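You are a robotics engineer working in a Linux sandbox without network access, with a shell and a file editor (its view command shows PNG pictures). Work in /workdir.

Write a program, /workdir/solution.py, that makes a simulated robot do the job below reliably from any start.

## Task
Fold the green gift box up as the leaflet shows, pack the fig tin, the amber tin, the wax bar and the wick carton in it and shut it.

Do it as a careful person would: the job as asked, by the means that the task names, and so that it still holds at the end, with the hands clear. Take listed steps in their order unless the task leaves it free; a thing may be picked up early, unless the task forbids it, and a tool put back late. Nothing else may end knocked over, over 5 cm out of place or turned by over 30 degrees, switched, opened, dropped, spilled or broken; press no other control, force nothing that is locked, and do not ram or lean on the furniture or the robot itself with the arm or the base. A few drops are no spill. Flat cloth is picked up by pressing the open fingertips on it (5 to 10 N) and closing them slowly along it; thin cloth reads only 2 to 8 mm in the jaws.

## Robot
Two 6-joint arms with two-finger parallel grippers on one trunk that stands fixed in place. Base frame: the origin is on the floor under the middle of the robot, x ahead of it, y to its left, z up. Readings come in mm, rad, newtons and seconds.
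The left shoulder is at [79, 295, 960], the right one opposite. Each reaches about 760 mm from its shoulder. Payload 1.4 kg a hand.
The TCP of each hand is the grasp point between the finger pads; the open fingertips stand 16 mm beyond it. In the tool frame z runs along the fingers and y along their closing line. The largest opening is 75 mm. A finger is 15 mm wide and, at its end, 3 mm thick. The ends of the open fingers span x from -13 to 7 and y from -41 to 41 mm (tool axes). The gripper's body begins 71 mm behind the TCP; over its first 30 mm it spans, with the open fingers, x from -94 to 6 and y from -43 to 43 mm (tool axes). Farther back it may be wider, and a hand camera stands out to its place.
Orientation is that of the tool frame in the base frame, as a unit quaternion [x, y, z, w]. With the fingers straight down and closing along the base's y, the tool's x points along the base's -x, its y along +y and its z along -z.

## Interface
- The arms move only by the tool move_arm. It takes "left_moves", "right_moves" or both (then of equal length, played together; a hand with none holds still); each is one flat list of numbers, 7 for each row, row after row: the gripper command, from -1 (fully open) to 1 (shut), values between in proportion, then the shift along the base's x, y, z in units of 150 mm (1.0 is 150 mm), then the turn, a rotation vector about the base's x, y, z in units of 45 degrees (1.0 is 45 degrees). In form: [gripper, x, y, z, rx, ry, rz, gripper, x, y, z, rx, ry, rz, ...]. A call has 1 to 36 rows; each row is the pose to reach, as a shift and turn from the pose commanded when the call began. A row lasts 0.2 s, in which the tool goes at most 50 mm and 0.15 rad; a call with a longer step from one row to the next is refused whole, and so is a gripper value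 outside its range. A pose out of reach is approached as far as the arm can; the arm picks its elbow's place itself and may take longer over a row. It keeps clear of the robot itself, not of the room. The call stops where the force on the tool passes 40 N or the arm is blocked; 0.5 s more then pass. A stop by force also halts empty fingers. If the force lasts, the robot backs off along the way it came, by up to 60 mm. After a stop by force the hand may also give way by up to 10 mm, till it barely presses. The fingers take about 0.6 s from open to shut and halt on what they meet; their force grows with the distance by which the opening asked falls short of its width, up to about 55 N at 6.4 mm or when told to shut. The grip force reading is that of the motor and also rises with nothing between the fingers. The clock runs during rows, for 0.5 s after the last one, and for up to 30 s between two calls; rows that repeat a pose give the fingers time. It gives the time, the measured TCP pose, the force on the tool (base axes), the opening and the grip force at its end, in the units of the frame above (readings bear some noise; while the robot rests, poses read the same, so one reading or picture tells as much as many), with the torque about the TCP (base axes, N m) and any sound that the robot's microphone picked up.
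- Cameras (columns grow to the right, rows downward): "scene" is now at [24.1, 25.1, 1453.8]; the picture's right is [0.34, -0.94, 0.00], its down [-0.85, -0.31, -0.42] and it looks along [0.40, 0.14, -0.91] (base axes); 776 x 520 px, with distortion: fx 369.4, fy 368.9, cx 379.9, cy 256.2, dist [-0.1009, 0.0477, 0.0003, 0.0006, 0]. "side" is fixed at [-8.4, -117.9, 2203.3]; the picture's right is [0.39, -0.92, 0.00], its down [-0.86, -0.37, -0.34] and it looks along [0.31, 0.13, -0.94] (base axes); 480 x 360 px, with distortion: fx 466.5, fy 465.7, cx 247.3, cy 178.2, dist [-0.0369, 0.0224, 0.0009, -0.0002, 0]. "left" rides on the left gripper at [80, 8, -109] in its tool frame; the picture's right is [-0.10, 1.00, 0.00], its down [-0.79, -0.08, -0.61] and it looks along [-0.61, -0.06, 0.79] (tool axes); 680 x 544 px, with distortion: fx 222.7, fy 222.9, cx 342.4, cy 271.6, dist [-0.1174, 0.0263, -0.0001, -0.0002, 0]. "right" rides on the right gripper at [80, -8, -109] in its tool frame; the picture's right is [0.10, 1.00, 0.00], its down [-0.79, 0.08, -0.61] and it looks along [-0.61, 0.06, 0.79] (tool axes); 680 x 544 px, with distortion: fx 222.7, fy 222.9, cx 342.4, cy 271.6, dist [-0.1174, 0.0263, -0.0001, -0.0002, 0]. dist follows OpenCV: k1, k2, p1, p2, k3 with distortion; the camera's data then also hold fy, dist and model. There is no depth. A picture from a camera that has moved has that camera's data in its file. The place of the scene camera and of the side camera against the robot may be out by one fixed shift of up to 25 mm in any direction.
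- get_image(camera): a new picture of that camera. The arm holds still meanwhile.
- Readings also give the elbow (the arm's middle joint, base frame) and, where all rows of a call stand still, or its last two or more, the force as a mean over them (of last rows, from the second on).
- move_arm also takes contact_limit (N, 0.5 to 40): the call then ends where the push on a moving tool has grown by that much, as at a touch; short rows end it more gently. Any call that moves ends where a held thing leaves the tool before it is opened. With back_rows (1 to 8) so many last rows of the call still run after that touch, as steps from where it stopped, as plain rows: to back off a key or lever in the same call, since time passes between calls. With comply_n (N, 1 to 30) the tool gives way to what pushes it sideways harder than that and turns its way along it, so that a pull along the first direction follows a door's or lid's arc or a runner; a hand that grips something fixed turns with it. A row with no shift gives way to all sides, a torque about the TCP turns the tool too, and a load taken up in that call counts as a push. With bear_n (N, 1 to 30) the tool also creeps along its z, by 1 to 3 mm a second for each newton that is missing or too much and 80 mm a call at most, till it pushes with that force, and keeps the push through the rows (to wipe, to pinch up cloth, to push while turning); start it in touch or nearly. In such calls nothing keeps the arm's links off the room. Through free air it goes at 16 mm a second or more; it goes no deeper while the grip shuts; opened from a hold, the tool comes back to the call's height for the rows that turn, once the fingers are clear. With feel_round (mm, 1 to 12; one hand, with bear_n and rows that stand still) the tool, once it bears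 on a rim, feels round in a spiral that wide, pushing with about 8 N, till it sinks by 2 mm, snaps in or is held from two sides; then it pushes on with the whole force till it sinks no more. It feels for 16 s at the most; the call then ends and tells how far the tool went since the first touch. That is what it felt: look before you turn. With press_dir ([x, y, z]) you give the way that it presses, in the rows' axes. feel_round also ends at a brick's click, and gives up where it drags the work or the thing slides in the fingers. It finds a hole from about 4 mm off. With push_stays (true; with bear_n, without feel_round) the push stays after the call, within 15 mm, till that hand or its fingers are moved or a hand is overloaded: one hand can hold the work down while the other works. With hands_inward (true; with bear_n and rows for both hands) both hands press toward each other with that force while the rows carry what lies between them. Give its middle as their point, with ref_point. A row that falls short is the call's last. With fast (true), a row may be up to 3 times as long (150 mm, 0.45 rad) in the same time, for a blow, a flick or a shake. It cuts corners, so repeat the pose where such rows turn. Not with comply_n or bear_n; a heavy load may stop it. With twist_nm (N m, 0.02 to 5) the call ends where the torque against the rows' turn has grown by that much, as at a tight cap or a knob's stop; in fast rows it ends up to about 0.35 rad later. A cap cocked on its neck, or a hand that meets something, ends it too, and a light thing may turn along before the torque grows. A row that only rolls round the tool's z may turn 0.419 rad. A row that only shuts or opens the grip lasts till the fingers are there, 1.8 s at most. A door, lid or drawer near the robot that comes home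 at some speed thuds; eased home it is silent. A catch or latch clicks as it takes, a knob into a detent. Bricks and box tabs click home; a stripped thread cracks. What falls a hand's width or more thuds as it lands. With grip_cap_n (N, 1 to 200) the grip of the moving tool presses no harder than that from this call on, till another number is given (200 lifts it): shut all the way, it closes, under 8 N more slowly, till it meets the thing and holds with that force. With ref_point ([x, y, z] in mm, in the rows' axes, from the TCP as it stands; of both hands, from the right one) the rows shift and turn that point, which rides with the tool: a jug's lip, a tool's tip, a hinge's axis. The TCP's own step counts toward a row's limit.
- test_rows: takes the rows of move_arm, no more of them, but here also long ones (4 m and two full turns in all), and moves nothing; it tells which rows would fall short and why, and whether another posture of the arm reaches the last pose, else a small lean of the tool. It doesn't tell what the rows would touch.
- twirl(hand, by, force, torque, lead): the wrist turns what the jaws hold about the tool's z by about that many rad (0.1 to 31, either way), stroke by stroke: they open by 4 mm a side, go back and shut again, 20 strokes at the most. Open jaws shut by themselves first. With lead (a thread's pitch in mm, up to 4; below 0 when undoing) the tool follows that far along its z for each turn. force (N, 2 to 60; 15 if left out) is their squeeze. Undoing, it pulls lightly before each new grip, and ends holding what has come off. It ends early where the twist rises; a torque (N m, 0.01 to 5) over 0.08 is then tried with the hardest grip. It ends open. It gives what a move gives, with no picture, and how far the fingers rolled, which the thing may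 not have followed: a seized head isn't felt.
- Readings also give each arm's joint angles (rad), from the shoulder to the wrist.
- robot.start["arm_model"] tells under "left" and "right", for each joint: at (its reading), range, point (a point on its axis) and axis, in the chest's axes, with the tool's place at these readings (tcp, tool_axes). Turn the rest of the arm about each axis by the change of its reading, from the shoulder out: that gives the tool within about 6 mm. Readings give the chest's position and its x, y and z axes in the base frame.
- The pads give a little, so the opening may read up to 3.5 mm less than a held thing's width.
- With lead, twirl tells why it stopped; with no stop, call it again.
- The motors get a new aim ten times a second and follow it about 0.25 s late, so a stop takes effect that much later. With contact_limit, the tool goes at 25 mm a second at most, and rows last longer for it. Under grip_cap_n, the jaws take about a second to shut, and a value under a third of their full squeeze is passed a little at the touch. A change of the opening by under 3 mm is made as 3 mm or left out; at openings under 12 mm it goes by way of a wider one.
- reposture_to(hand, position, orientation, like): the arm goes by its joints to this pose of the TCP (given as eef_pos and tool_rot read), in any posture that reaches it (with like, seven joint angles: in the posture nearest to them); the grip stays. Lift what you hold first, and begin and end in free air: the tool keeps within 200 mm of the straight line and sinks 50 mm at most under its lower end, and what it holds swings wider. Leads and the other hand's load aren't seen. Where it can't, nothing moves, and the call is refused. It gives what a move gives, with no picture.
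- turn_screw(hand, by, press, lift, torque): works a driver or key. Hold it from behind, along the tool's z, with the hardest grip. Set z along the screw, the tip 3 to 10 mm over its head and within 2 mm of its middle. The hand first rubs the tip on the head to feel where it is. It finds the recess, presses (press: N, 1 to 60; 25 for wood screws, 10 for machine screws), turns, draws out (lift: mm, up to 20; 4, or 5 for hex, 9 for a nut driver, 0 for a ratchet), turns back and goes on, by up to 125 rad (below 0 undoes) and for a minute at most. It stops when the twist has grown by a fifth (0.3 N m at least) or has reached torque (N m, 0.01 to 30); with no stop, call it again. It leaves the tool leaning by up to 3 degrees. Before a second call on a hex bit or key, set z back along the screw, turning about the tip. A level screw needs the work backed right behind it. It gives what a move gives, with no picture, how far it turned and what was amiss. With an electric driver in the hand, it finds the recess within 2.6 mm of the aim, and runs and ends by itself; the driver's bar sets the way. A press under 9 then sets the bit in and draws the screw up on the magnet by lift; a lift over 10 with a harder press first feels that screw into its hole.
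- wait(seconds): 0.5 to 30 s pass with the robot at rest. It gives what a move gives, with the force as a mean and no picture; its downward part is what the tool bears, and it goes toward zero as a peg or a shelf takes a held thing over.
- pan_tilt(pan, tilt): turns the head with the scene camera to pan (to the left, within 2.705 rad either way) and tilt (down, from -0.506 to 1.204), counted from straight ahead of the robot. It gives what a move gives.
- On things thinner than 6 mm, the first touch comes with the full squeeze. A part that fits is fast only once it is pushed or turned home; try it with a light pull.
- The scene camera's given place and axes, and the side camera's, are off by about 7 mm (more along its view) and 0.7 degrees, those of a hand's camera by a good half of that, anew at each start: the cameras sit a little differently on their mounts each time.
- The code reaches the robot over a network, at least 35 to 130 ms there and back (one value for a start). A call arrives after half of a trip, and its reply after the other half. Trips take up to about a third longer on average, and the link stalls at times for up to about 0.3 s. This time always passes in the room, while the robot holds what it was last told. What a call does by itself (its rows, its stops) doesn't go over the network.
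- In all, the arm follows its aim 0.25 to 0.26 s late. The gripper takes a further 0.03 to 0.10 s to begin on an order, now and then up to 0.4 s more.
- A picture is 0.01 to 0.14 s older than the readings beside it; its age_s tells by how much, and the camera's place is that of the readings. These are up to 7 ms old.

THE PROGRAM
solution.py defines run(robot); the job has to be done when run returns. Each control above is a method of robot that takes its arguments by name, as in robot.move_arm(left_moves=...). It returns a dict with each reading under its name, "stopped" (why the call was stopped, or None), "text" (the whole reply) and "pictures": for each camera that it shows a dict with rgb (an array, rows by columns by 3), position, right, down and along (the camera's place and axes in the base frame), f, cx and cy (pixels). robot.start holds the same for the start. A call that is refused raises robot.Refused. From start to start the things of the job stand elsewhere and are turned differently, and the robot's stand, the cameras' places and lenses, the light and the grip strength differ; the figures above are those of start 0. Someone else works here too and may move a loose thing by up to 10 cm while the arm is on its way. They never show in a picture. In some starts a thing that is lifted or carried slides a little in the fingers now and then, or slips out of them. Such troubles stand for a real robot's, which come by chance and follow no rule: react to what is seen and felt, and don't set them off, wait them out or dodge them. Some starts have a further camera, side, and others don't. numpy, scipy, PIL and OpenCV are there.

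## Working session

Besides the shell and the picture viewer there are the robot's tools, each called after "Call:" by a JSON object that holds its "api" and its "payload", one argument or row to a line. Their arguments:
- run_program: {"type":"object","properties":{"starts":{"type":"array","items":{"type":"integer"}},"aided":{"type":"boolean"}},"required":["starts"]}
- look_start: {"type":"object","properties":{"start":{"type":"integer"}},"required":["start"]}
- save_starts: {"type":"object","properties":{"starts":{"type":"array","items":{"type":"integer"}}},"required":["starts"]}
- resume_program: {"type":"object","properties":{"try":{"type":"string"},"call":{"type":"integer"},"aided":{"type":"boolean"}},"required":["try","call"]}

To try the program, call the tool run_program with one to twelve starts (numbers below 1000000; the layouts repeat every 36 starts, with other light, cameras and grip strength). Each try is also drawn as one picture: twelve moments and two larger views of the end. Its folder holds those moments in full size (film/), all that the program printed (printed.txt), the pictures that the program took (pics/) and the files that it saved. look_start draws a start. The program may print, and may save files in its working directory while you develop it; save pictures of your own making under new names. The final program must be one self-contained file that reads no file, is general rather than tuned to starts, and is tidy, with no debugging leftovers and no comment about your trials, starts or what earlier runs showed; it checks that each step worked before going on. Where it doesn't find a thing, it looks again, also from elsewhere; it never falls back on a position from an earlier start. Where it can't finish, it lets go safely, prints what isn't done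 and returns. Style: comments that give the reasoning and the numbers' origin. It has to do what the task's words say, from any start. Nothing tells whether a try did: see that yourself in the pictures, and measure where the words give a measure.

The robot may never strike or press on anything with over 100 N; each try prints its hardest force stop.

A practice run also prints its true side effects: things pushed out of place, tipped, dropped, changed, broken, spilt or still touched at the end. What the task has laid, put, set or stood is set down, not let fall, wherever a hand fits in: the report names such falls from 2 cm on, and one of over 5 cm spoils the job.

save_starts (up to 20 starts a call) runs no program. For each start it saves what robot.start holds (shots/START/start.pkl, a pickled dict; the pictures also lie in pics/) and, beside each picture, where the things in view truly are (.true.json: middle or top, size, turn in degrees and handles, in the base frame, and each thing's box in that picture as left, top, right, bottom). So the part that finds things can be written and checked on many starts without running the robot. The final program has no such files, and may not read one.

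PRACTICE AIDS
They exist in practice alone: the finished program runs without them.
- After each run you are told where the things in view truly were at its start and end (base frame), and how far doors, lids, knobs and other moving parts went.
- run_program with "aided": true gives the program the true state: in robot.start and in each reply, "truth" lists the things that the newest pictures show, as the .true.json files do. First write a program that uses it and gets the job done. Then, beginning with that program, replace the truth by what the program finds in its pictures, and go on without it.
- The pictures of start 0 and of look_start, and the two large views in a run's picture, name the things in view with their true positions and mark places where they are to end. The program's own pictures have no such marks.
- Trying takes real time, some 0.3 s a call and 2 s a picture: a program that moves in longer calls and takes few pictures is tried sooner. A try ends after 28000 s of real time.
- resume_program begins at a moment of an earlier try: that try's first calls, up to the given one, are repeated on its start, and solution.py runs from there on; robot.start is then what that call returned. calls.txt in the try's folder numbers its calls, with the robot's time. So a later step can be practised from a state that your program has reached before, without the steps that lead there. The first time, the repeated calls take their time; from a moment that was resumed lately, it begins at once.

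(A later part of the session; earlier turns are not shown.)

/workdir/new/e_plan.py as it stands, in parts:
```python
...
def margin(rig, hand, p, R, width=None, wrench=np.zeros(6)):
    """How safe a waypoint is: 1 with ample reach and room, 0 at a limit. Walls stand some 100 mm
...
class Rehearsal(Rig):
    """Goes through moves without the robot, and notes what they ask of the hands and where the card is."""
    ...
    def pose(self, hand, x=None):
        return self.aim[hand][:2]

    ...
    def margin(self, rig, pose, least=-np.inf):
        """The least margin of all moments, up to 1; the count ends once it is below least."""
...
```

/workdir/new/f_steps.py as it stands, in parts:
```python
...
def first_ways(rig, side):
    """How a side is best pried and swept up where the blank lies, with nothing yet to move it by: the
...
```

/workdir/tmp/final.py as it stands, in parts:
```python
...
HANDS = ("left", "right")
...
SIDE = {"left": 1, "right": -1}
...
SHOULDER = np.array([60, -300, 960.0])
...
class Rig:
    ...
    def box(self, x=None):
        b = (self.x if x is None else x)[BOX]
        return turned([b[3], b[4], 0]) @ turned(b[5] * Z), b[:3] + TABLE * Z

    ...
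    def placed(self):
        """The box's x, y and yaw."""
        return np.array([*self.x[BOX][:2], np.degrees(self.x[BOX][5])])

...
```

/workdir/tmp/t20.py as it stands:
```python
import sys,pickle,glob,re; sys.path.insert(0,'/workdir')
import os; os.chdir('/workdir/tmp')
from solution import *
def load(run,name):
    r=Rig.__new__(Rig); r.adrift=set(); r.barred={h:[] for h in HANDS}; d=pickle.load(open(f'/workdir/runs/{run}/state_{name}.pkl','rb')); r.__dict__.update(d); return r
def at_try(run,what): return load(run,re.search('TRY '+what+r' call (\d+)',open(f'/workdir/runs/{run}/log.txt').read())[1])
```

```bash
cd /workdir; grep PLAN runs/125_start217/log.txt | cut -c1-300; ./U 125_start217 "=> crease the right wing" "^END" 160
```

```text
PLAN [340 -312] [724 256 -2] right [505 137 -179] [420   0   0] [420   0   0] [430   0   6] [420   0   0] [430   0  -6] [430  80 -82] [430  80 -82] [ 400   40 -122] [380 -20 -54] [380  40 -88] [390   0 -76] [420  20 -88] [420  20 -76] [390  80 -76]
  => crease the right wing True | lw=96 lbe=91 f=55 bw=22 rw=94 ls=89 rbe=88 rs=92 rfe=90 fw=89 wt=88 iw=91 lfe=90
SAVED fold_lid_flaps at call 371
TRY pack the fig tin 0 call 371
372  r [250 -72 172] is [249 -74 172] F [-0 2 0] w55.9 g0  
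373  l [-62 0 80] is [-63 -0 79] F [-3 -3 -1] w37.2 g0  
   look 374 l  140/208 [-5 4 0] box [422 24] -88 off [7 -8 -0] -1.5 f=40(55) OFF
375  l [-62 0 22] is [-62 1 23] F [-0 1 1] w37.2 g0  
376  l [-62 0 22] is [-62 -1 22] F [-0 0 2] w7.2 g57  
377  l [-62 0 22] is [-64 -1 22] F [3 4 -1] w7.2 g57  BOX[411 30 741 -75 0]
   look 378 s  279/331  box [418 20] -78 off [7 -10 -0] -2.7  
379  l [-62 0 22] is [-62 0 24] F [-3 -3 -0] w24.2 g0  wt=88
380  l [-106 -0 80] is [-109 0 79] F [2 5 -0] w24.2 g0  
381  l [-212 -15 176] is [-213 -15 176] F [1 5 2] w24.2 g0  
382  r [314 116 55] is [314 116 57] F [-1 -6 1] w71.0 g0  
   sight 383 fig tin 0.94 [599 -259 18] off [-11 -10] z 749.0 tilt 0
384  r [312 116 12] is [313 116 13] F [1 1 2] w71.0 g0  
385  r [312 116 3] is [311 117 5] F [1 -1 2] w71.0 g0  
386  r [312 116 3] is [311 115 1] F [-0 -2 1] w48.2 g12  
387  r [-28 -40 93] is [-28 -41 89] F [-2 4 -1] w48.2 g13  BOX[323 96 741 -75 0]
   look 388 r RAISED 2/183 [0 0 0] box [418 20] -78 off [95 -76 -0] -2.7 l=5(-0) OFF
BLOCKED the box is not as expected
389  r [312 116 136] is [313 116 134] F [-1 -9 -2] w48.2 g13  
390  r [312 116 14] is [313 115 15] F [-1 1 2] w48.2 g12  
391  r [312 116 3] is [314 115 4] F [0 -1 2] w48.2 g13  
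392  r [312 116 4] is [313 114 2] F [0 3 0] w64.3 g0  
393  r [312 116 70] is [314 114 65] F [-1 -0 -2] w64.3 g0  
394  r [312 116 70] is [314 114 66] F [0 3 -1] w74.9 g0  
395  r [226 -111 176] is [227 -111 174] F [-0 4 0] w74.9 g0  
   sight 396 fig tin 0.65 [601 -255 172] off [-97 60] z 749.0 tilt 0
   look 397 s RAISED 0/423  box [418 20] -78 off [95 -76 -0] -2.7 f=43(55) l=5(-0) OFF
   look 400 s  366/408  box [332 90] -77 off [9 -6 -0] -2.0 f=47(55) l=6(-0) OFF
   sight 401 fig tin 0.92 [596 -258 167] off [-16 -13] z 749.0 tilt 0
  => pack the fig tin False | lw=96 lbe=91 f=55 bw=23 rw=94 ls=89 rbe=88 rs=92 rfe=90 fw=89 wt=88 iw=91 lfe=90
TRY pack the fig tin 1 call 401
402  l [-63 0 80] is [-64 -2 80] F [-2 -2 -0] w36.2 g0  
   look 403 l  129/201 [-0 0 0] box [332 90] -77 off [9 -6 -1] -1.8  
404  l [-62 -0 22] is [-62 -2 21] F [0 1 1] w36.2 g0  
405  l [-62 -0 22] is [-63 -3 19] F [-1 0 1] w7.2 g57  
406  l [-62 0 22] is [-63 -1 21] F [-4 -4 0] w7.2 g57  BOX[415 31 742 -74 0]
   look 407 s  308/349  box [421 21] -77 off [6 -10 -2] -3.0  
408  l [-62 0 22] is [-63 0 22] F [-2 -3 0] w24.0 g0  
409  l [-105 -0 80] is [-106 -1 79] F [3 5 -1] w24.0 g0  
410  l [-212 -15 174] is [-212 -15 173] F [0 3 1] w24.0 g0  
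411  r [313 111 55] is [311 109 55] F [-0 -1 1] w72.0 g0  
   sight 412 fig tin 0.94 [598 -258 12] off [-10 -9] z 749.0 tilt 0
413  r [311 110 12] is [310 110 13] F [-0 -2 2] w72.0 g0  
414  r [311 110 3] is [310 111 5] F [1 1 2] w72.0 g0  
415  r [311 110 3] is [310 108 1] F [0 -2 1] w48.5 g9  
416  r [-28 -40 113] is [-28 -41 107] F [-3 5 -0] w48.5 g9  
   look 417 r  165/183 [2 -1 -2] box [420 21] -77 off [5 -11 -1] -2.1  
418  r [-23 -40 14] is [-22 -40 13] F [-3 3 -0] w48.5 g9  
419  r [-23 -40 3] is [-22 -42 5] F [-0 -1 3] w48.5 g9  
420  r [-23 -40 4] is [-22 -40 5] F [-1 0 0] w54.5 g0  
421  r [-23 -40 70] is [-21 -39 69] F [2 -2 -1] w54.5 g0  
   sight 422 fig tin 0.91 [373 41 113] off [-3 7] z 752.0 tilt 0
  => pack the fig tin True | lw=96 lbe=91 f=55 bw=22 rw=94 ls=89 rbe=88 rs=92 rfe=90 fw=89 wt=88 iw=91 lfe=90
TRY pack the amber tin 0 call 422
423  r [225 -115 179] is [225 -117 179] F [-1 -1 -0] w54.5 g0  
424  l [-62 -0 80] is [-62 0 78] F [-2 -3 -1] w37.2 g0  
   look 425 l  170/224 [2 -1 -1] box [420 22] -77 off [6 -10 -1] -2.2  
426  l [-62 -0 22] is [-64 0 21] F [-0 -0 1] w37.2 g0  
427  l [-62 -0 22] is [-63 0 21] F [1 0 2] w7.2 g57  
428  l [-63 -0 22] is [-61 1 21] F [3 4 -1] w7.2 g57  BOX[412 127 741 -75 0]
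   look 429 s  325/351  box [421 119] -78 off [9 -8 -1] -2.5  
430  l [-63 -0 22] is [-62 -1 21] F [-2 -5 1] w24.2 g0  
431  l [-106 0 80] is [-106 1 79] F [1 3 -2] w24.2 g0  
432  l [-117 -39 171] is [-118 -40 171] F [2 4 -0] w24.2 g0  
433  r [330 111 55] is [331 112 55] F [0 5 1] w70.6 g0  
   sight 434 amber tin 0.97 [600 -179 30] off [-11 -10] z 749.0 tilt 0
435  r [330 110 12] is [328 111 14] F [-0 -0 2] w70.6 g0  
436  r [330 110 3] is [328 111 4] F [1 -1 2] w70.6 g0  
437  r [330 110 3] is [329 109 0] F [1 -5 1] w48.5 g11  
    SOUND 438 heard: thud, thud
438  r [28 -40 110] is [29 -43 106] F [-3 5 0] w48.5 g10 ['heard: thud, thud', 'stops so far: 1, the hardest at 40 N'] BOX[161 418 72 78 156]
   look 439 r RAISED 0/170 [0 0 0] box [421 119] -78 off [260 -299 668] -155.5 tilt 156  
BLOCKED the box is not as expected
440  r [330 95 130] is [330 95 129] F [1 -10 -2] w48.5 g11  
441  r [330 110 14] is [330 111 15] F [0 -2 1] w48.5 g11  
442  r [330 110 3] is [330 107 1] F [1 -8 1] w48.5 g10  
443  r [330 110 4] is [331 107 2] F [0 -4 0] w64.3 g0  
444  r [330 110 70] is [331 112 72] F [-0 8 -1] w64.3 g0  
445  r [330 110 70] is [330 112 71] F [-0 1 -0] w74.9 g0  
446  r [321 -136 171] is [324 -135 170] F [-1 4 1] w74.9 g0  
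   sight 447 amber tin 0.96 [595 -180 8] off [-262 279] z 749.0 tilt 0
   look 448 s RAISED 0/376  box [421 119] -78 off [260 -299 668] -155.5 tilt 156  
   look 451 s NONE   box [224 132] -92 off [63 -286 668] -170.0 tilt 156  
END Unfinished the box is not to be seen, or not in any state that is known
```

```bash
cd /workdir/tmp; cat > t60.py <<'E'
from t20 import *
for run in sys.argv[1:]:
    r=load(run,'survey'); pose=r.placed(); print(run,pose.round(),r.first,{s:first_ways(r,s) for s in HANDS})
    for side in HANDS:
        out=[]
        for how in product(HANDS,(0,180),(-15,0,15,30)):
            R=Rehearsal(pose,{},pry,side,*how); m=R.margin(r,pose)
            h,p,Rr,*_=R.moments[4][0]; d=(p-SHOULDER*(1,-SIDE[h],1))[:2]; d/=np.linalg.norm(d)
            if m>-1: out.append('%s%d/%d:%.1f r%.2f'%(how[0][0],how[1],how[2],m,abs(d@r.box()[0][:2,1])))
        print('  ',side,*out,sep='  ')
E
python t60.py 125_start106 125_start142 124_start70 125_start217 125_start82 125_start80; cd ..; cat tmp/e.py;  ./U 125_start106 "TRY fold the right side 0" "TRY fold the right side 3" 130 | head -50
```

```text
125_start106 [465 -111 -76] right {'left': (-60.0, ('left', 0, 0), ('left', 0, 0, 0)), 'right': (0.7666666666666666, ('right', 0, 0), ('left', 0, 15, 70))}
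    left
    right  l0/30:1.0 r0.37  r0/-15:1.0 r0.97  r0/0:1.0 r0.97  r0/15:1.0 r0.97  r0/30:0.1 r0.96  r180/-15:0.7 r0.97  r180/0:1.0 r0.97  r180/15:1.0 r0.97  r180/30:1.0 r0.97
125_start142 [464 -110 -76] right {'left': (-60.0, ('left', 0, 0), ('left', 0, 0, 0)), 'right': (0.7666666666666666, ('right', 0, 0), ('left', 0, 15, 70))}
    left
    right  l0/30:1.0 r0.37  r0/-15:1.0 r0.97  r0/0:1.0 r0.97  r0/15:0.9 r0.97  r0/30:0.0 r0.96  r180/-15:0.6 r0.97  r180/0:1.0 r0.97  r180/15:1.0 r0.97  r180/30:1.0 r0.97
124_start70 [464 -109 -76] right {'left': (-60.0, ('left', 0, 0), ('left', 0, 0, 0)), 'right': (0.7666666666666666, ('right', 0, 0), ('left', 0, 15, 70))}
    left
    right  l0/30:1.0 r0.37  r0/-15:1.0 r0.97  r0/0:1.0 r0.97  r0/15:0.9 r0.97  r0/30:0.0 r0.96  r180/-15:0.6 r0.97  r180/0:1.0 r0.97  r180/15:1.0 r0.97  r180/30:1.0 r0.97
125_start217 [505 137 -179] right {'left': (0.7, ('left', 180, 30), ('right', 180, 15, 0)), 'right': (0.7533333333333333, ('left', 180, 0), ('left', 180, 15, 70))}
    left  l180/15:0.9 r0.53  l180/30:1.0 r0.53
    right  l180/0:1.0 r0.16  l180/15:1.0 r0.16  l180/30:1.0 r0.16
125_start82 [455 73 13] left {'left': (0.9866666666666667, ('left', 0, 0), ('left', 0, 0, -70)), 'right': (0.7333333333333334, ('right', 0, 30), ('right', 0, 0, 0))}
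    left  l0/0:1.0 r0.52  l0/15:1.0 r0.52  l0/30:1.0 r0.53
    right  l0/30:1.0 r0.78  l180/-15:-0.8 r0.77  r0/30:1.0 r0.35
125_start80 [396 -120 -12] right {'left': (0.9333333333333333, ('right', 0, 0), ('left', 0, 0, 0)), 'right': (1.0, ('right', 0, 0), ('right', 0, 0, 0))}
    left  l0/30:1.0 r0.50  r0/0:1.0 r0.77  r0/15:1.0 r0.77  r0/30:1.0 r0.77  r180/-15:-0.1 r0.77
    right  r0/-15:1.0 r0.45  r0/0:1.0 r0.45  r0/15:1.0 r0.45  r0/30:0.0 r0.45
def run(robot): devrun(robot)
TRY fold the right side 0 call 33
34  r [-0 -103 76] is [-0 -108 75] F [-0 -2 1] w75.1 g0  
35  r [-0 -103 11] is [-1 -105 9] F [0 2 1] w75.1 g0  
   look 36 r  145/148 [1 -0 -1] box [465 -111] -76 off [7 -1 -1] -0.5  
37  r [-0 -100 0] is [2 -106 -3] F [1 -4 26] w65.5 g2  
38  r [-0 -100 0] is [1 -107 -3] F [2 -3 26] w62.9 g16  
39  r [-0 -96 14] is [-0 -91 7] F [1 1 20] w31.3 g0  
40  r [-0 -99 55] is [-1 -99 54] F [1 4 -1] w75.1 g0  BOX[456 -111 741 -76 0]
41  r [85 -130 115] is [85 -129 115] F [1 5 1] w75.1 g0  
42  r [71 19 15] is [70 19 17] F [-0 1 2]  
43  r [71 19 1] is [72 17 1] F [1 -1 16]  
44  l [4 -151 26] is [6 -152 28] F [-2 -0 2]  
45  l [4 -147 8] is [6 -147 10] F [1 -0 0]  
   look 46 l  125/130 [-6 1 -4] box [463 -112] -76 off [7 -1 -1] 0.3 rs=1(0) 
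BLOCKED the right side lies too flat for a finger to get under it
47  l [-2 -145 4] is [-0 -145 6] F [1 -1 1]  
48  r [71 20 1] is [70 20 4] F [1 -2 2]  
49  l [-352 -18 115] is [-354 -18 115] F [-0 -3 -1]  
50  r [83 -129 115] is [84 -132 115] F [0 2 0]  
   look 51 s  264/268  box [463 -111] -76 off [6 -0 -1] -0.4 rbe=-0(0) rs=1(0) rfe=-2(0) 
  => fold the right side False | 
TRY fold the right side 1 call 51
52  r [0 -103 76] is [-1 -103 77] F [-0 2 0] w75.1 g0  
53  r [0 -103 11] is [-2 -104 12] F [0 0 2] w75.1 g0  
   look 54 r  145/152 [1 -1 -0] box [463 -110] -76 off [6 1 -1] -0.4  
55  r [0 -100 0] is [1 -107 -3] F [3 -4 27] w66.1 g3  
56  r [0 -100 0] is [1 -108 -3] F [2 -2 26] w62.6 g15  
57  r [-0 -96 14] is [-0 -93 7] F [1 2 20] w36.0 g0  
58  r [-0 -99 55] is [-2 -99 54] F [0 3 -1] w74.8 g0  
59  r [87 -128 115] is [88 -129 115] F [1 4 -1] w74.8 g0  
60  r [71 19 15] is [70 20 17] F [-0 0 2]  
61  r [71 19 1] is [71 17 1] F [2 1 17]  
62  l [4 -151 26] is [6 -154 30] F [1 0 1]  
63  l [4 -147 8] is [4 -148 10] F [-5 -1 2]  
   look 64 l  126/130 [-1 1 -0] box [462 -110] -76 off [7 0 -1] 0.0 rs=1(0) 
BLOCKED the right side lies too flat for a finger to get under it
65  l [4 -146 8] is [2 -147 9] F [-1 -1 1]  
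66  r [72 19 1] is [70 20 5] F [-0 -2 0]  
67  l [-350 -19 115] is [-352 -19 116] F [-0 -3 -0]  
68  r [86 -128 115] is [87 -130 115] F [-1 0 -1]  
   look 69 s  264/269  box [462 -110] -76 off [6 -0 -1] -0.3 rbe=1(0) rs=1(0) rfe=-1(0) 
  => fold the right side False | 
TRY fold the right side 2 call 69
70  r [0 -103 76] is [-1 -104 76] F [0 1 1] w74.8 g0  
71  r [0 -103 11] is [-1 -104 11] F [0 1 2] w74.8 g0  
   look 72 r  146/151 [-1 0 -0] box [462 -111] -76 off [6 -1 -1] -0.4  
    STOP 73 row 4 (right hand): the force on the tool passed its limit 
73  r [0 -100 0] is [0 -104 1] F [1 2 -1] w74.8 g0 ['stops so far: 1, the hardest at 40 N', 'stopped in row 4 (right hand): the fo
BLOCKED stopped in row 4 (right hand): the force on the tool passed its limit at 40 N (the readings are from after the stop); the 
74  r [0 -104 1] is [-0 -104 -0] F [-0 1 0] w74.8 g0  
```

```bash
cd /workdir && ls && wc new/* && cat mk.sh
```

```text
D
F
L
R
S
T
U
__pycache__
mk.sh
new
old1
old2
old3
old4
pics
runs
shots
solution.py
src
start0
tmp
   264   1791  11284 new/a_geo.py
   234   1880  12621 new/b_vis.py
   177   1326   9378 new/b_wfind.py
   363   2456  18678 new/c_rig.py
   497   3750  25484 new/d_moves.py
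   131    590   8120 new/dev.py
   123    835   5986 new/e_plan.py
   693   4656  34135 new/f_steps.py
  2482  17284 125686 total
cd /workdir/new; cat a_geo.py b_vis.py b_wfind.py c_rig.py [def]_*.py > ../tmp/final.py; cd ..; cp tmp/final.py solution.py
[ "$1" = final ] || cat new/dev.py tmp/e.py >> solution.py; python -m py_compile solution.py
```

```bash
cd /workdir && cat new/f_steps.py
```

```text
def haul(rig):
    """Slides the box to its stand, held by a standing side; a wide turn takes several holds."""
    for _ in range(7):
        if rig.at_stand(12, 4):
            return

        def grasp(side, roll, nod, f, depth, angle=90, width=None, lift=0):
            """A hold on a side, with the box the fraction f of its way along."""
            x, y, yaw = rig.placed() + f * (rig.stand - rig.placed())
            tip, M = (WALL - depth) * ray(angle) + (0, HALF_V, lift), np.diag([1, SIDE[side], 1])
            R = rz(yaw) @ M @ rx(angle - 90) @ M @ rz(roll) @ ry(-nod) @ DOWN
            return (x, y, rig.box()[1][2]) + rz(yaw) @ M @ tip - R @ TIP, R, width, np.zeros(6)

        # Of all holds, that one is taken which gets the box farthest, if it can be with ample reach.
        steps, options = np.linspace(0, 1, 13), []
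        for name, side, roll, nod in product(HANDS, HANDS, (0, 180), (0, 15, 30, -15)):
            angle = rig.folds[side + " side"]
            if angle > 60:
                margins = np.minimum.accumulate([min(margin(rig, name, *grasp(side, roll, nod, f, depth, a)[:2])
                                                     for depth in (28, -30) for a in {90, 90 if f else angle}) for f in steps])
                ample = margins[1] > 0.7
                n = (margins > (0.7 if ample else 0.1)).sum()
                options.append((ample, n, min(margins[n - 1], 1.5) - abs(nod) / 30 + (side == "left"), name, (side, roll, nod), angle))
        _, n, _, name, how, angle = max(options)
        if n < 2:
            break
        hand, steps = Hand(rig, name), steps[:n]
        rig.park(OTHER[name])
        hand.go(*hand.rise(), grasp(*how, 0, -30, angle, 40))
        hand.look()
        hand.go(grasp(*how, 0, 28, angle), step=15)
        hand.grip(0)
        hand.go(grasp(*how, 0, 28, angle), rest=3)
        # Lifted by 3 mm, the card does not drag under the weight of the sagging hand.
        hand.go(*(grasp(*how, f, 28, lift=3) for f in steps), grasp(*how, steps[-1], 28), step=20, turn=0.08)
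        rig.place(rig.placed() + steps[-1] * (rig.stand - rig.placed()))
        rig.unsure(5, 3)
        hand.grip(40)
        hand.go(grasp(*how, 0, 28), grasp(*how, 0, 28), grasp(*how, 0, -30), step=15)
        hand.look()
        hand.park()
    raise Unfinished("the box could not be moved to where the hands can work on it")


# ---------------------------------------------------------------- the goods

# Places in the box (u, v), in the order of packing, and the hand that packs each. They leave 18 mm to
# the sides for the fingers and the wings, and 11 mm to the front wall for the flap.
SEATS = {"fig tin": (-28, -40, "right"), "amber tin": (28.5, -40, "right"), "wax bar": (3, 48.5, "left"), "wick carton": (3, 6.5, "left")}
# The fingertips grip 3 mm over the table. Leaning by 20 degrees, the hand reaches all over the table,
# and its body clears the box's walls; other leans serve to move a thing out of a tight spot.
GRIP_HEIGHT, PACK_NOD = 3, 20
NODS = -30, -15, 0, 10, 20, 30, 38, 44, 48
TOUCHING = -1                    # the margin of a grip that is within reach, but would touch something


def across(name):
    """The width by which a thing is gripped."""
    return np.ptp(GOODS[name][:, 1])


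def in_hand(name, nod, scale=1.0):
    """The corners of a held thing in the tool frame."""
    return (scale * GOODS[name] + (0, 0, GOODS[name][:, 2].max() - GRIP_HEIGHT)) @ ry(-nod) @ DOWN + TIP


def top_rim(name, pose):
    """Points round the top of a thing that lies at a pose."""
    top = GOODS[name][GOODS[name][:, 2] > 0]
    if len(top) == 4:
        top = np.vstack([np.linspace(top[i], top[j], 8) for i, j in ((0, 1), (1, 3), (3, 2), (2, 0))])
    return top * (1, 1, 2) @ rz(pose[2]).T + (*pose[:2], TABLE)


def over(rig, place, z, yaw, nod, width=None, push=0):
    """A waypoint with the fingertips z over a place of the table; the hand faces and leans toward yaw."""
    R = rz(yaw) @ ry(-nod) @ DOWN
    return np.array([*place[:2], rig.box()[1][2] + z]) - R @ TIP, R, width, np.r_[down(push), 0, 0, 0]


def seat(rig, name):
    """The pose of a thing in the box; its yaw is also the way that the hand faces as it puts it there."""
    (u, v, hand), (B, origin) = SEATS[name], rig.box()
    return np.array([*(origin + B @ (u, v, 0))[:2], rig.placed()[2] + 180 * (hand == "right")])


def seat_moves(rig):
    """What the packing asks of the hands at the box, for the choice of its stand."""
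    for name, (*_, hand) in SEATS.items():
        pose = seat(rig, name)
        rig.laden.append(pose * (1, 1, 0))
        rig.move({hand: [over(rig, pose, z, pose[2], PACK_NOD) for z in (75, GRIP_HEIGHT)]})
        rig.park(hand)


def obstacles(rig, name, rims=None):
    """Points on the other goods and on the standing card, whose rims are as now if not given."""
    rims = rig.rims() if rims is None else rims
    return np.vstack([rims[rims[:, 2] > TABLE + 6], *(top_rim(other, pose) for other, pose in rig.goods.items() if other != name),
                      (0, 0, 0)])


def shortfall(points, others, gap):
    """How much higher points would have to be to clear all others that lie within a gap of them in plan."""
    return ((others[:, 2] + 6 - points[:, 2:]) * (cdist(points[:, :2], others[:, :2]) < gap)).max()


def grip_margin(rig, name, hand, place, yaw, nod, others, width=None):
    """How safely a hand can come down round a thing at a place."""
    (p, R, *_), width = over(rig, place, GRIP_HEIGHT, yaw, nod), width or across(name) + 22
    fingers = np.array([(x, side * (width / 2 + 2), z) for side in (-1, 1)
                        for x, z in ((2, 16), (-8, 6), (-16, -4), (-25, -15), (-33, -25), (2, -15))])
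    value = min(1.5, margin(rig, hand, p, R), margin(rig, hand, p + 60 * Z, R))
    if value > 0 and max(shortfall(p + HULL @ R.T, others, 28), shortfall(p + fingers @ R.T, others, 10)) > 0:
        return TOUCHING
    return value


def hidden(rig, name, hand, pose, yaw, nod):
    """The share of a thing that the card hides from the camera of a hand that stands over it."""
    (p, R, *_), (B, origin) = over(rig, pose, 55, yaw, nod), rig.box()
    return sight_lines(frames(rig.folds), (p + R @ EYE - origin) @ B, (top_rim(name, pose) - origin) @ B)[0].mean()


def grips(rig, name, hand, pose, nods):
    """The ways (margin, yaw, nod) to take a thing that lies at a pose, best first."""
    others, ways = obstacles(rig, name), []
    for yaw, nod in product(range(-180, 180, 20) if "tin" in name else (pose[2], pose[2] + 180), nods):
        value = grip_margin(rig, name, hand, pose, yaw, nod, others)
        if value > 0 and hidden(rig, name, hand, pose, yaw, nod) > 0.15:
            value = 0.05 + value / 100
        ways.append((value * (1 - abs(nod - PACK_NOD) / 150 - abs(wrap(yaw)) / 3000), yaw, nod))
    return sorted(ways, reverse=True)


def sight(rig, name, view, least=0.8, radius=np.inf):
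    """Notes where a view shows a thing, within a radius of where it was. One that is in full sight covers
    its outline by 0.85 or more."""
    known, others = rig.goods.get(name, np.zeros(3))[:2], [pose[:2] for other, pose in rig.goods.items() if other != name]
    pose, goodness = locate_good(view, name, lambda place: inside_table(rig, place) > 8 and np.linalg.norm(place - known) < radius
                                 and all(np.linalg.norm(place - other) > 22 for other in others if least < 0.8))
    if goodness > least:
        # From afar, a view may be out by a tenth of its distance, and the last close look holds.
        distance = np.linalg.norm(view.t - (*pose[:2], TABLE))
        if distance > 250 and np.linalg.norm(pose[:2] - known) < min(distance / 10, 50):
            pose[:2] = known
        rig.goods[name] = pose
    return goodness > least


def find_goods(rig, names):
    """Looks for things from ever more places, till each has been seen in full."""
    missing, views = set(names), []

    def search(camera):
        if missing:
            views.append(rig.over_table(camera))
            missing.difference_update([name for name in missing if sight(rig, name, views[-1])])

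    for camera in ("scene", *HANDS):
        search(camera)
    if missing:
        unclamp(rig)
        rig.stand_back()
        for camera in ("scene", *HANDS):
            search(camera)
    for hand, (x, y, yaw) in product(HANDS, ((300, 260, -60), (300, 100, 0), (400, 260, -30), (330, 100, 70))):
        waypoint = over(rig, (x, SIDE[hand] * y), 190, SIDE[hand] * yaw, 0, 75)
        if missing and margin(rig, hand, *waypoint[:2]) > 0.5:
            rig.park(OTHER[hand])
            rig.move({hand: [waypoint]})
            search(hand)
    for name in missing:
        if not any(sight(rig, name, view, least) for least in (0.72, 0.6) for view in views):
            raise Unfinished(f"the {name} is not to be seen")


def holds(rig, name, hand):
    return abs(rig.opening(hand) - across(name) + 1) < 4


def hover(rig, name, hand, yaw, nod, width):
    """Brings a hand over a thing for a last look from close by, since someone may have moved it. Returns its pose."""
    before, arm = rig.goods[name], Hand(rig, hand)
    unclamp(rig)
    rig.park(OTHER[hand])
    arm.go(*arm.rise(), rig.within_reach(hand, over(rig, before, rig.ceiling(), yaw, nod, width)),
           over(rig, before, 55, yaw, nod), grip_cap_n=200)
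    view = rig.over_table(hand)
    if "tin" not in name and not sight(rig, name, view):
        # A bar that has slipped from the fingers may have come to lie on another side.
        shape, GOODS[name] = GOODS[name], GOODS[name][:, [0, 2, 1]]
        if sight(rig, name, view, 0.88):
            raise Blocked(f"the {name} lies on another side")
        GOODS[name] = shape
    seen = sight(rig, name, view, 0.72) or hidden(rig, name, hand, before, yaw, nod) > 0.15
    if not seen or np.linalg.norm((rig.goods[name] - before)[:2]) > 25:
        raise Blocked(f"the {name} is not where it was")
    return rig.goods[name]


def fetch(rig, name, hand, yaw, nod):
    """Takes hold of a thing. Returns the way that the hand then faces."""
    pose, arm = hover(rig, name, hand, yaw, nod, across(name) + 22), Hand(rig, hand)
    yaw += 0 if "tin" in name else wrap(pose[2] - yaw, 180)
    if min(margin(rig, hand, *over(rig, pose, z, yaw, nod)) for z in (GRIP_HEIGHT, 55)) < -0.1:
        raise Blocked(f"the {name} has to be taken in another way")
    arm.go(over(rig, pose, 32, yaw, nod), over(rig, pose, 12, yaw, nod), step=10, rest=0)
    arm.go(over(rig, pose, GRIP_HEIGHT, yaw, nod), step=2.5)
    arm.grip(0)
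    # 12 N hold all four things and leave no dent in the wax or the carton.
    # Fingertips that bear on the table do not slide with so little, and are eased off it.
    for lift in (0, 3, 6):
        arm.go(over(rig, pose, GRIP_HEIGHT + lift, yaw, nod), rest=5, grip_cap_n=12)
        if rig.opening(hand) < across(name) + 3:
            break
    if not holds(rig, name, hand):
        raise Blocked(f"the {name} is not between the fingers")
    rig.load = name, hand, np.array([*pose[:2], yaw]), nod
    return yaw


def carry(rig, name, hand, start, end, nod, lowest, detours=()):
    """Carries a held thing from one pose to over another, on the way that is the lowest."""
    others, options = obstacles(rig, name), []
    for detour in ([], *([d] for d in detours)):
        corners = [start, *([*d[:2], end[2]] for d in detour), end]
        way = [over(rig, pose, 0, pose[2], nod) for pose in corners]
        poses = [between(a[:2], b[:2], f) for a, b in zip(way, way[1:]) for f in np.linspace(0, 1, 15)]
        z = max(lowest, *(shortfall(p + np.vstack([HULL, in_hand(name, nod)]) @ R.T, others, 28) + 8 for p, R in poses))
        way = [over(rig, start, min(z, 55), start[2], nod), *(rig.within_reach(hand, over(rig, pose, z, pose[2], nod)) for pose in corners)]
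        risk = sum(np.clip(1 - margin(rig, hand, *row), 0, 2) for row in rig.sample({hand: way}, 25, 0.12)[hand])
        options.append((z + 5 * len(detour) + 40 * risk, way))
    rig.move({hand: min(options, key=lambda option: option[0])[1]}, step=25, carrying=True)


def set_down(rig, name, hand, pose, nod, opening):
    arm = Hand(rig, hand)
    arm.go(over(rig, pose, 30, pose[2], nod), over(rig, pose, 14, pose[2], nod), step=12, rest=0, carrying=True)
    arm.go(over(rig, pose, GRIP_HEIGHT, pose[2], nod), step=2.5, carrying=True)
    arm.grip(rig.opening(hand) + opening)
    rig.load = None
    arm.go(over(rig, pose, GRIP_HEIGHT + 1, pose[2], nod), rest=3, grip_cap_n=200)
    arm.go(over(rig, pose, 70, pose[2], nod), step=15)
    rig.goods[name] = pose


def clearance(name, pose, zone):
    """How far a thing at a pose stays off the points of a zone."""
    return cdist(np.vstack([top_rim(name, pose)[:, :2], pose[:2]]), zone).min()


def drag(rig, name):
    """Slides a bar that the hand cannot get square to, holding it askew, to where it can."""
    hand, start, others = SEATS[name][2], rig.goods[name], obstacles(rig, name)

    def worth(shift):
        gap = min(clearance(name, start + f * shift, others[:, :2]) for f in (0.25, 0.5, 0.75, 1))
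        return min(grips(rig, name, hand, start + shift, [PACK_NOD])[0][0], gap / 10,
                   (inside_table(rig, start + shift) - 35) / 10) - np.linalg.norm(shift) / 500

    def safety(way):
        return min(grip_margin(rig, name, hand, pose + way[0] * heading(start[2]), *way[1:], np.vstack([others, top_rim(name, pose)]), 75)
                   for pose in (start, start + shift / 2, start + shift))

    shift = max((d * heading(a) for d in (50, 90) for a in range(0, 360, 30)), key=worth)
    # Askew by up to 42 degrees, the wide open fingers pass on either side of a bar, if off its middle.
    along, *way = max(product((0, -10, 10, -20, 20), start[2] + np.add.outer((0, 180), (-42, -30, -15, 15, 30, 42)).flatten(), NODS), key=safety)
    if safety((along, *way)) < 0:
        raise Unfinished(f"the {name} is out of reach")
    pose, arm = hover(rig, name, hand, *way, 75) + along * heading(start[2]), Hand(rig, hand)
    arm.go(over(rig, pose, 32, *way), over(rig, pose, GRIP_HEIGHT + 2, *way), step=5)
    arm.grip(0)
    arm.go(over(rig, pose, GRIP_HEIGHT + 2, *way), rest=5, grip_cap_n=12)
    arm.go(over(rig, pose + shift, GRIP_HEIGHT + 2, *way), step=8)
    arm.grip(75)
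    arm.go(over(rig, pose + shift, GRIP_HEIGHT + 2, *way), rest=3, grip_cap_n=200)
    arm.go(over(rig, pose + shift, 70, *way), step=15)
    rig.goods[name] = pose + shift


def plan_aside(rig, name, ways, now, later):
    """The grip (yaw, nod) and the new pose for a thing that has to leave a zone, and if it can also a later
    one. Spots are worth their distance from the zones, up to 30 mm, and their safety for the hand, both
    now and when the thing is fetched to be packed. Each hand keeps to its own side."""
    hand, start, others = SEATS[name][2], rig.goods[name], obstacles(rig, name)
    spots, packing = PLAN[::5, ::5, :2].reshape(-1, 2), obstacles(rig, name, rig.tray)
< truncated lines 288-367 >
...D])[0]
    if value < 0.1:
        return put_aside(rig, name, rig.tray[:, :2], rig.tray[:, :2])
    yaw = fetch(rig, name, hand, yaw, nod)
    carry(rig, name, hand, [*rig.goods[name][:2], yaw], seat(rig, name), nod, 70, [origin + B @ (u, v, 0) for u in (0, 60) for v in (-150, 150)])
    view = rig.picture(hand)
    rig.look(hand, view=view)
    pose = seat(rig, name)
    set_down(rig, name, hand, pose - overhang(rig, name, hand, view) * heading(pose[2]), nod, 6)


# ---------------------------------------------------------------- the job

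def let_go(rig):
    """Puts back what is carried, opens the fingers and takes both hands away."""
    if rig.load:
        (name, hand, pose, nod), rig.load = rig.load, None
        if holds(rig, name, hand):
            arm, above = Hand(rig, hand), rig.within_reach(hand, over(rig, pose, rig.ceiling(), pose[2], nod))
            with suppress(Blocked):
                try:
                    arm.go(*arm.rise(), above, step=25, carrying=True)
                except Blocked:
                    rig.jump(hand, above)
                set_down(rig, name, hand, pose, nod, 16)
    for hand in HANDS:
        if hand not in rig.parked:
            arm = Hand(rig, hand)
            # Fingers that are shut on nothing stay so, and those on card open only as far as the box has room.
            arm.grip(75 if rig.opening(hand) > 4 else 30 * (rig.opening(hand) > 0.7))
            with suppress(Blocked):
                arm.go(arm.rise()[0], rest=3, grip_cap_n=200)
    for hand in HANDS:
        try:
            rig.park(hand)
        except Blocked:
            rig.jump(hand, (np.array([260, SIDE[hand] * 370, 1000]), DOWN))
            rig.parked.add(hand)
    rig.clamped = False


def inspect(rig, guesses=({},)):
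    """Measures the box with the hands away; if it is not where it was, it is searched on the whole table."""
    rig.park("right")
    if not rig.clamped:
        rig.park("left")
    rig.unsure(3, 2)
    loose = {fold: 6 for guess in guesses for fold in guess}
    with suppress(Blocked):
        if rig.look("scene", loose, guesses):
            return
    unclamp(rig)
    rig.stand_back()
    view = rig.over_table("scene")
    pose = locate_box(view, rig.folds, rig.placed())
    rig.place((*pose[:2], wrap(pose[2] + 90) - 90))
    rig.unsure(8, 2)
    with suppress(Blocked):
        if rig.look("scene", loose, guesses, view):
            return
    raise Unfinished("the box is not to be seen, or not in any state that is known")


def insist(rig, action, *arguments):
    """For looks and other actions that do no harm when begun anew."""
    for _ in range(2):
        try:
            return action(*arguments)
        except Blocked as why:
            print(why)
            let_go(rig)
    return action(*arguments)


def attempt(rig, what, step, check, tries=5):
    """Does a step till its check, which looks for itself, is content."""
    for _ in range(tries):
        try:
            step()
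        except Blocked as why:
            print(f"{what}: {why}")
            let_go(rig)
        if insist(rig, check):
            return
    raise Unfinished(f"could not {what}")


def measure(rig, fold):
    """The angle of a fold, whatever it may be. The panel that it hangs on may have moved too, and so may a side's ears."""
    parent, ears = PANELS[fold][0], [ear for ear in EARS if PANELS[ear][0] == fold]
    rig.play[fold], moved = 2, {parent: rig.folds[parent]} if parent in rig.play else {}
    inspect(rig, [{**guess, **moved, **dict.fromkeys(ears, bent)} for guess in near(fold, rig.folds[fold], -30 * (fold in EARS), 100)
                  for bent in ((SPLAY, -18, -4) if ears else (0,))])
    return rig.folds[fold]


def fold_step(rig, fold, step, least, tries=5):
    """A step that leaves a fold at an angle of at least so many degrees."""
    begin(rig, fold)
    attempt(rig, f"fold the {fold}", step, lambda: measure(rig, fold) > least, tries)


def make_room(rig, now, later):
    """Puts aside the goods that lie in a zone of the table."""
    def away(name):
        return clearance(name, rig.goods[name], now) > 4

    def check(name):
        if not sight(rig, name, rig.over_table(SEATS[name][2])):
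            find_goods(rig, [name])
        return away(name)

    # The thing that is easiest to take goes first, which makes room round the others.
    for _ in GOODS:
        names = [name for name in GOODS if not away(name)]
        if names:
            name = max(names, key=lambda name: grips(rig, name, SEATS[name][2], rig.goods[name], (0, 20))[0][0])
            attempt(rig, f"put the {name} aside", lambda: put_aside(rig, name, now, later), lambda: check(name), 6)


def find_blank(rig):
    """Turns the head till the scene camera shows the flat blank; there it stays. Returns that view."""
    rig.stand_back()
    for pan, tilt in ((0.0, 1.05), (0.0, 1.15), (0.25, 1.05), (-0.25, 1.05)):
        rig.call("pan_tilt", pan=pan, tilt=tilt)
        view = rig.over_table("scene")
        pose = locate_box(view, {}, (400, 0))
        rig.place((*pose[:2], wrap(pose[2] + 90) - 90))
        rig.P[BOX, BOX] = slid(20, 2)[BOX, BOX] + np.diag([0, 0, 9, 0, 0, 0])
        with suppress(Blocked):
            if rig.look("scene", view=view):
                return view
    raise Unfinished("the blank is not to be seen")


def survey(rig):
    """Finds the blank, the table, the leaflet and the goods, and calibrates both arms on the blank."""
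    for hand in HANDS:
        view, (p, R) = View(rig.robot.start["pictures"][hand]), rig.reading(hand)
        rig.mount[hand] = fit_mount(view, R.T @ view.R, (view.t - p) @ R)
    view = insist(rig, find_blank, rig)

    def find_site():
        rig.leaflet = locate_leaflet(rig.over_table("scene", view), rig.placed())
        # The leaflet stands on the table, if not with the whole of its foot.
        rig.table = locate_table(view, [rig.placed()[:2], rig.leaflet[:2], rig.leaflet[:2] + 330 * heading(rig.leaflet[2] + 90)[:2]])

    find_site()
    # Four looks in postures like those of the work tell the six joints' errors apart.
    for name in HANDS:
        hand = Hand(rig, name, -rig.placed()[2])
        for place, R in (((0, 100, 130), lean(0, 0)), ((-100, 80, 60), lean(-70, 25, -100)),
                         ((60, 100, 70), lean(-90, 30, 30)), ((-20, 40, 50), lean(90, 15))):
            options = (hand.at(np.add(place, (dx, dy, 0)), R) for dx, dy in sorted(product(range(-160, 121, 40), (-80, -40, 0, 40, 80)), key=np.linalg.norm))
            waypoint = next((option for option in options if margin(rig, name, *option[:2]) > 1), None)
            if waypoint:
                try:
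                    hand.go(waypoint)
                    hand.look()
                except Blocked:
                    insist(rig, inspect, rig)
        insist(rig, hand.park)
    # The scene camera's own error is now known too.
    find_site()
    insist(rig, find_goods, rig, [name for name in GOODS if not sight(rig, name, view)])
    rig.first, rig.stands, rig.zones, rig.tray = plan(rig)


def first_ways(rig, side):
    """How a side is best pried and swept up where the blank lies, with nothing yet to move it by: the
    margin, and the arguments of both moves. The side's own hand, with little lean, is preferred."""
    pose = rig.placed()

    def best(move, folds, *more):
        ways = sorted(product(HANDS, (0, 180), (0, 15, 30), *more), key=lambda how: (how[0] != side) + np.abs(how[2:]) @ (0.07, 0.01)[:len(how) - 2])
        found = -np.inf, None
        for rank, how in enumerate(ways):
            price = 0.4 * rank / len(ways)
            if 1 - price > found[0]:
                value = Rehearsal(pose, folds, move, side, *how).margin(rig, pose, found[0] + price) - price
                found = max(found, (value, how), key=lambda option: option[0])
        return found

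    values, ways = zip(best(pry, {}), best(sweep, {side + " side": 10}, (0, -70, 70, -130, 160)))
    return min(values), *ways


def plan(rig):
    """Chooses the side to begin with, and a stand for the box in each later step. Returns that side, the
    stands, the zone of the table that each step needs, and the card's rims as they will be for packing."""
    pose, ways = rig.placed(), {side: first_ways(rig, side) for side in HANDS}
    first = max(HANDS, key=lambda side: ways[side][0])
    second, rehearsal = OTHER[first], Rehearsal(pose, {}, side_moves, first, *ways[first][1:])
    stands, zones = {first + " side": pose}, {first + " side": rehearsal.footprint(pose)}

    # The folds as they stand between the steps.
    sides = {fold: 90 if "side" in fold else SPLAY for fold in FOLDS if "side" in fold or "ear" in fold}
    ears = dict.fromkeys(sides, 90)
    walled = {**ears, **dict.fromkeys(LOCKED, 90)}
    tray = {**walled, "back wall": 32}
    bent = {**tray, **dict.fromkeys(LID_FOLDS, 60)}
    # The lid needs 285 mm to swing round to the right, and the tins a strip beyond that.
    y = max(20, rig.table[1] + 365)
    # Sides and ears are folded with the lid pointing away, so that each hand has its own side. From then on
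    # the lid points to the right, and the left hand holds the front wall. Steps of a group share a stand if they can.
    groups = [((385, y - 20, 0), {second + " side": ({fold: sides[fold] for fold in sides if first in fold}, side_moves, second),
                                  **{ear: (sides, ear_moves, ear) for ear in EARS}}),
              ((380, y, -88), {"front wall": (ears, front_moves), "back wall": (walled, back_moves)}),
              *(((370, y - 20, yaw), {name: (tray, bend_moves, name)}) for name, (_, _, yaw, _) in LID_FOLDS.items()),
              ((370, y, -88), {**{wing + " crease": (bent, flatten_moves, wing) for wing in WINGS},
                                "goods": (bent, seat_moves), "lid": (bent, shut_moves)})]
    for wish, steps in groups:
        rehearsals = {name: Rehearsal((0, 0, wish[2]), *step) for name, step in steps.items()}
        common = choose_stand(rig, rehearsals.values(), wish)
        for name, rehearsal in rehearsals.items():
            before, pose, folds = pose, choose_stand(rig, [rehearsal], common, 0.35), steps[name][0]
            # While a wing is creased, the lid is pressed down on the table.
            flat = swept({**folds, "back wall": 0} if "crease" in name else folds, pose, pose)
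            stands[name], zones[name] = pose, np.vstack([rehearsal.footprint(pose), swept(folds, before, pose), flat])
    # By the time that the lid is shut, no goods lie about.
    del zones["lid"]
    return first, stands, zones, Rehearsal(stands["goods"], bent, seat_moves).card[0]


def begin(rig, step):
    """Clears the table for a step."""
    rig.stand, zones = rig.stands[step], list(rig.zones.values())[list(rig.zones).index(step):]
    make_room(rig, zones[0], np.vstack(zones))


def fold_sides(rig):
    first, second = rig.first, OTHER[rig.first]
    # Prying hangs on friction and does not take every time, so it is given more tries.
    fold_step(rig, first + " side", lambda: side_moves(rig, first, *first_ways(rig, first)[1:]), 78, 8)
    fold_step(rig, second + " side", lambda: (haul(rig), side_moves(rig, second)), 78, 8)


def fold_ears(rig):
    for ear in EARS:
        fold_step(rig, ear, lambda: (haul(rig), ear_moves(rig, ear)), 65)


def fold_front(rig):
    def check():
        inspect(rig, [dict(zip(FRONT, angles)) for angles in ((90, 90, 90), *product((3, 25, 50), (3, 30, 55), (3, 30, 60)))])
        # The wall springs back to some 50 degrees unless the inner wall is caught. Whether that is by
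        # its tabs cannot be seen from above, but they click.
        if rig.folds["front wall"] > 75:
            rig.folds.update(zip(FRONT, (90, 82, 97)))
        return rig.folds["front wall"] > 75 and rig.locked

    begin(rig, "front wall")
    attempt(rig, "turn the box", lambda: haul(rig), lambda: rig.at_stand(12, 4))
    # A pull on a side would spring an inner wall that is only wedged, so the box is left if it is near its stand.
    attempt(rig, "fold and lock the front wall", lambda: (rig.at_stand(25, 8) or haul(rig), front_moves(rig)), check, 7)
    rig.folds.update(dict.fromkeys(LOCKED, 90))
    rig.play = {fold: sd for fold, sd in rig.play.items() if fold not in LOCKED}


def fold_back(rig):
    rig.play["lid"] = 2
    fold_step(rig, "back wall", lambda: back_moves(rig), 15)
    rig.play["back wall"] = 4


def fold_lid_flaps(rig):
    for name in LID_FOLDS:
        fold_step(rig, name, lambda: bend_moves(rig, name), 42)
    for name in WINGS:
        begin(rig, name + " crease")
        # A wing stands edge-on to the scene camera, so it is the hand's last look that counts.
        attempt(rig, f"crease the {name}", lambda: (settle_box(rig), flatten_moves(rig, name)), lambda: rig.folds[name] > 86 or inspect(rig))


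def pack_goods(rig):
    def check(name):
        # The walls hide up to a third of a thing in the box.
        if not (sight(rig, name, rig.over_table(SEATS[name][2]), 0.55, 30) and in_box(rig, name)):
            inspect(rig)
            find_goods(rig, [name])
        return in_box(rig, name)

    begin(rig, "goods")
    for name in SEATS:
        attempt(rig, f"pack the {name}", lambda: pack_one(rig, name), lambda: check(name), 8)


def shut_lid(rig):
    open_ = {fold: rig.folds[fold] for fold in ("back wall", "lid", *LID_FOLDS)}
    shut = dict.fromkeys(open_, 90)

    def turn():
        """How far the lid has come round: 180 degrees when it lies level. Its picture tells that to about 3."""
        return rig.folds["back wall"] + rig.folds["lid"]

    def check():
        inspect(rig, [shut, *({**shut, wing: 0} for wing in WINGS),
                      *({**open_, "back wall": wall, "lid": lid} for wall in (30, 50, 70) for lid in (0, 20, 40, 60))])
        return turn() > 174

    rig.stand = rig.stands["lid"]
    insist(rig, inspect, rig)
    attempt(rig, "shut the lid", lambda: press_moves(rig) if turn() > 150 else shut_moves(rig), check)
    for wing in WINGS:
        if rig.folds[wing] < 45:
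            raise Unfinished(f"the lid is down, but its {wing} has stayed outside")


# In the leaflet's order.
STAGES = {"finding the things": survey, "the sides": fold_sides, "the ears": fold_ears, "the front wall": fold_front,
          "the back wall": fold_back, "the lid's wings and flap": fold_lid_flaps, "packing": pack_goods, "shutting the lid": shut_lid}


def run(robot):
    rig, left_to_do = Rig(robot), list(STAGES)
    try:
        for name, stage in STAGES.items():
            stage(rig)
            left_to_do.remove(name)
    except Exception as why:    # whatever it was, the hands have to let go
        print(f"Stopped: {why}. Not done: {', '.join(left_to_do)}.")
    try:
        let_go(rig)
    except Blocked as why:
        print(f"The hands are open, but could not be taken away: {why}")
    if not left_to_do:
        print("The box is folded, packed and shut.")
```

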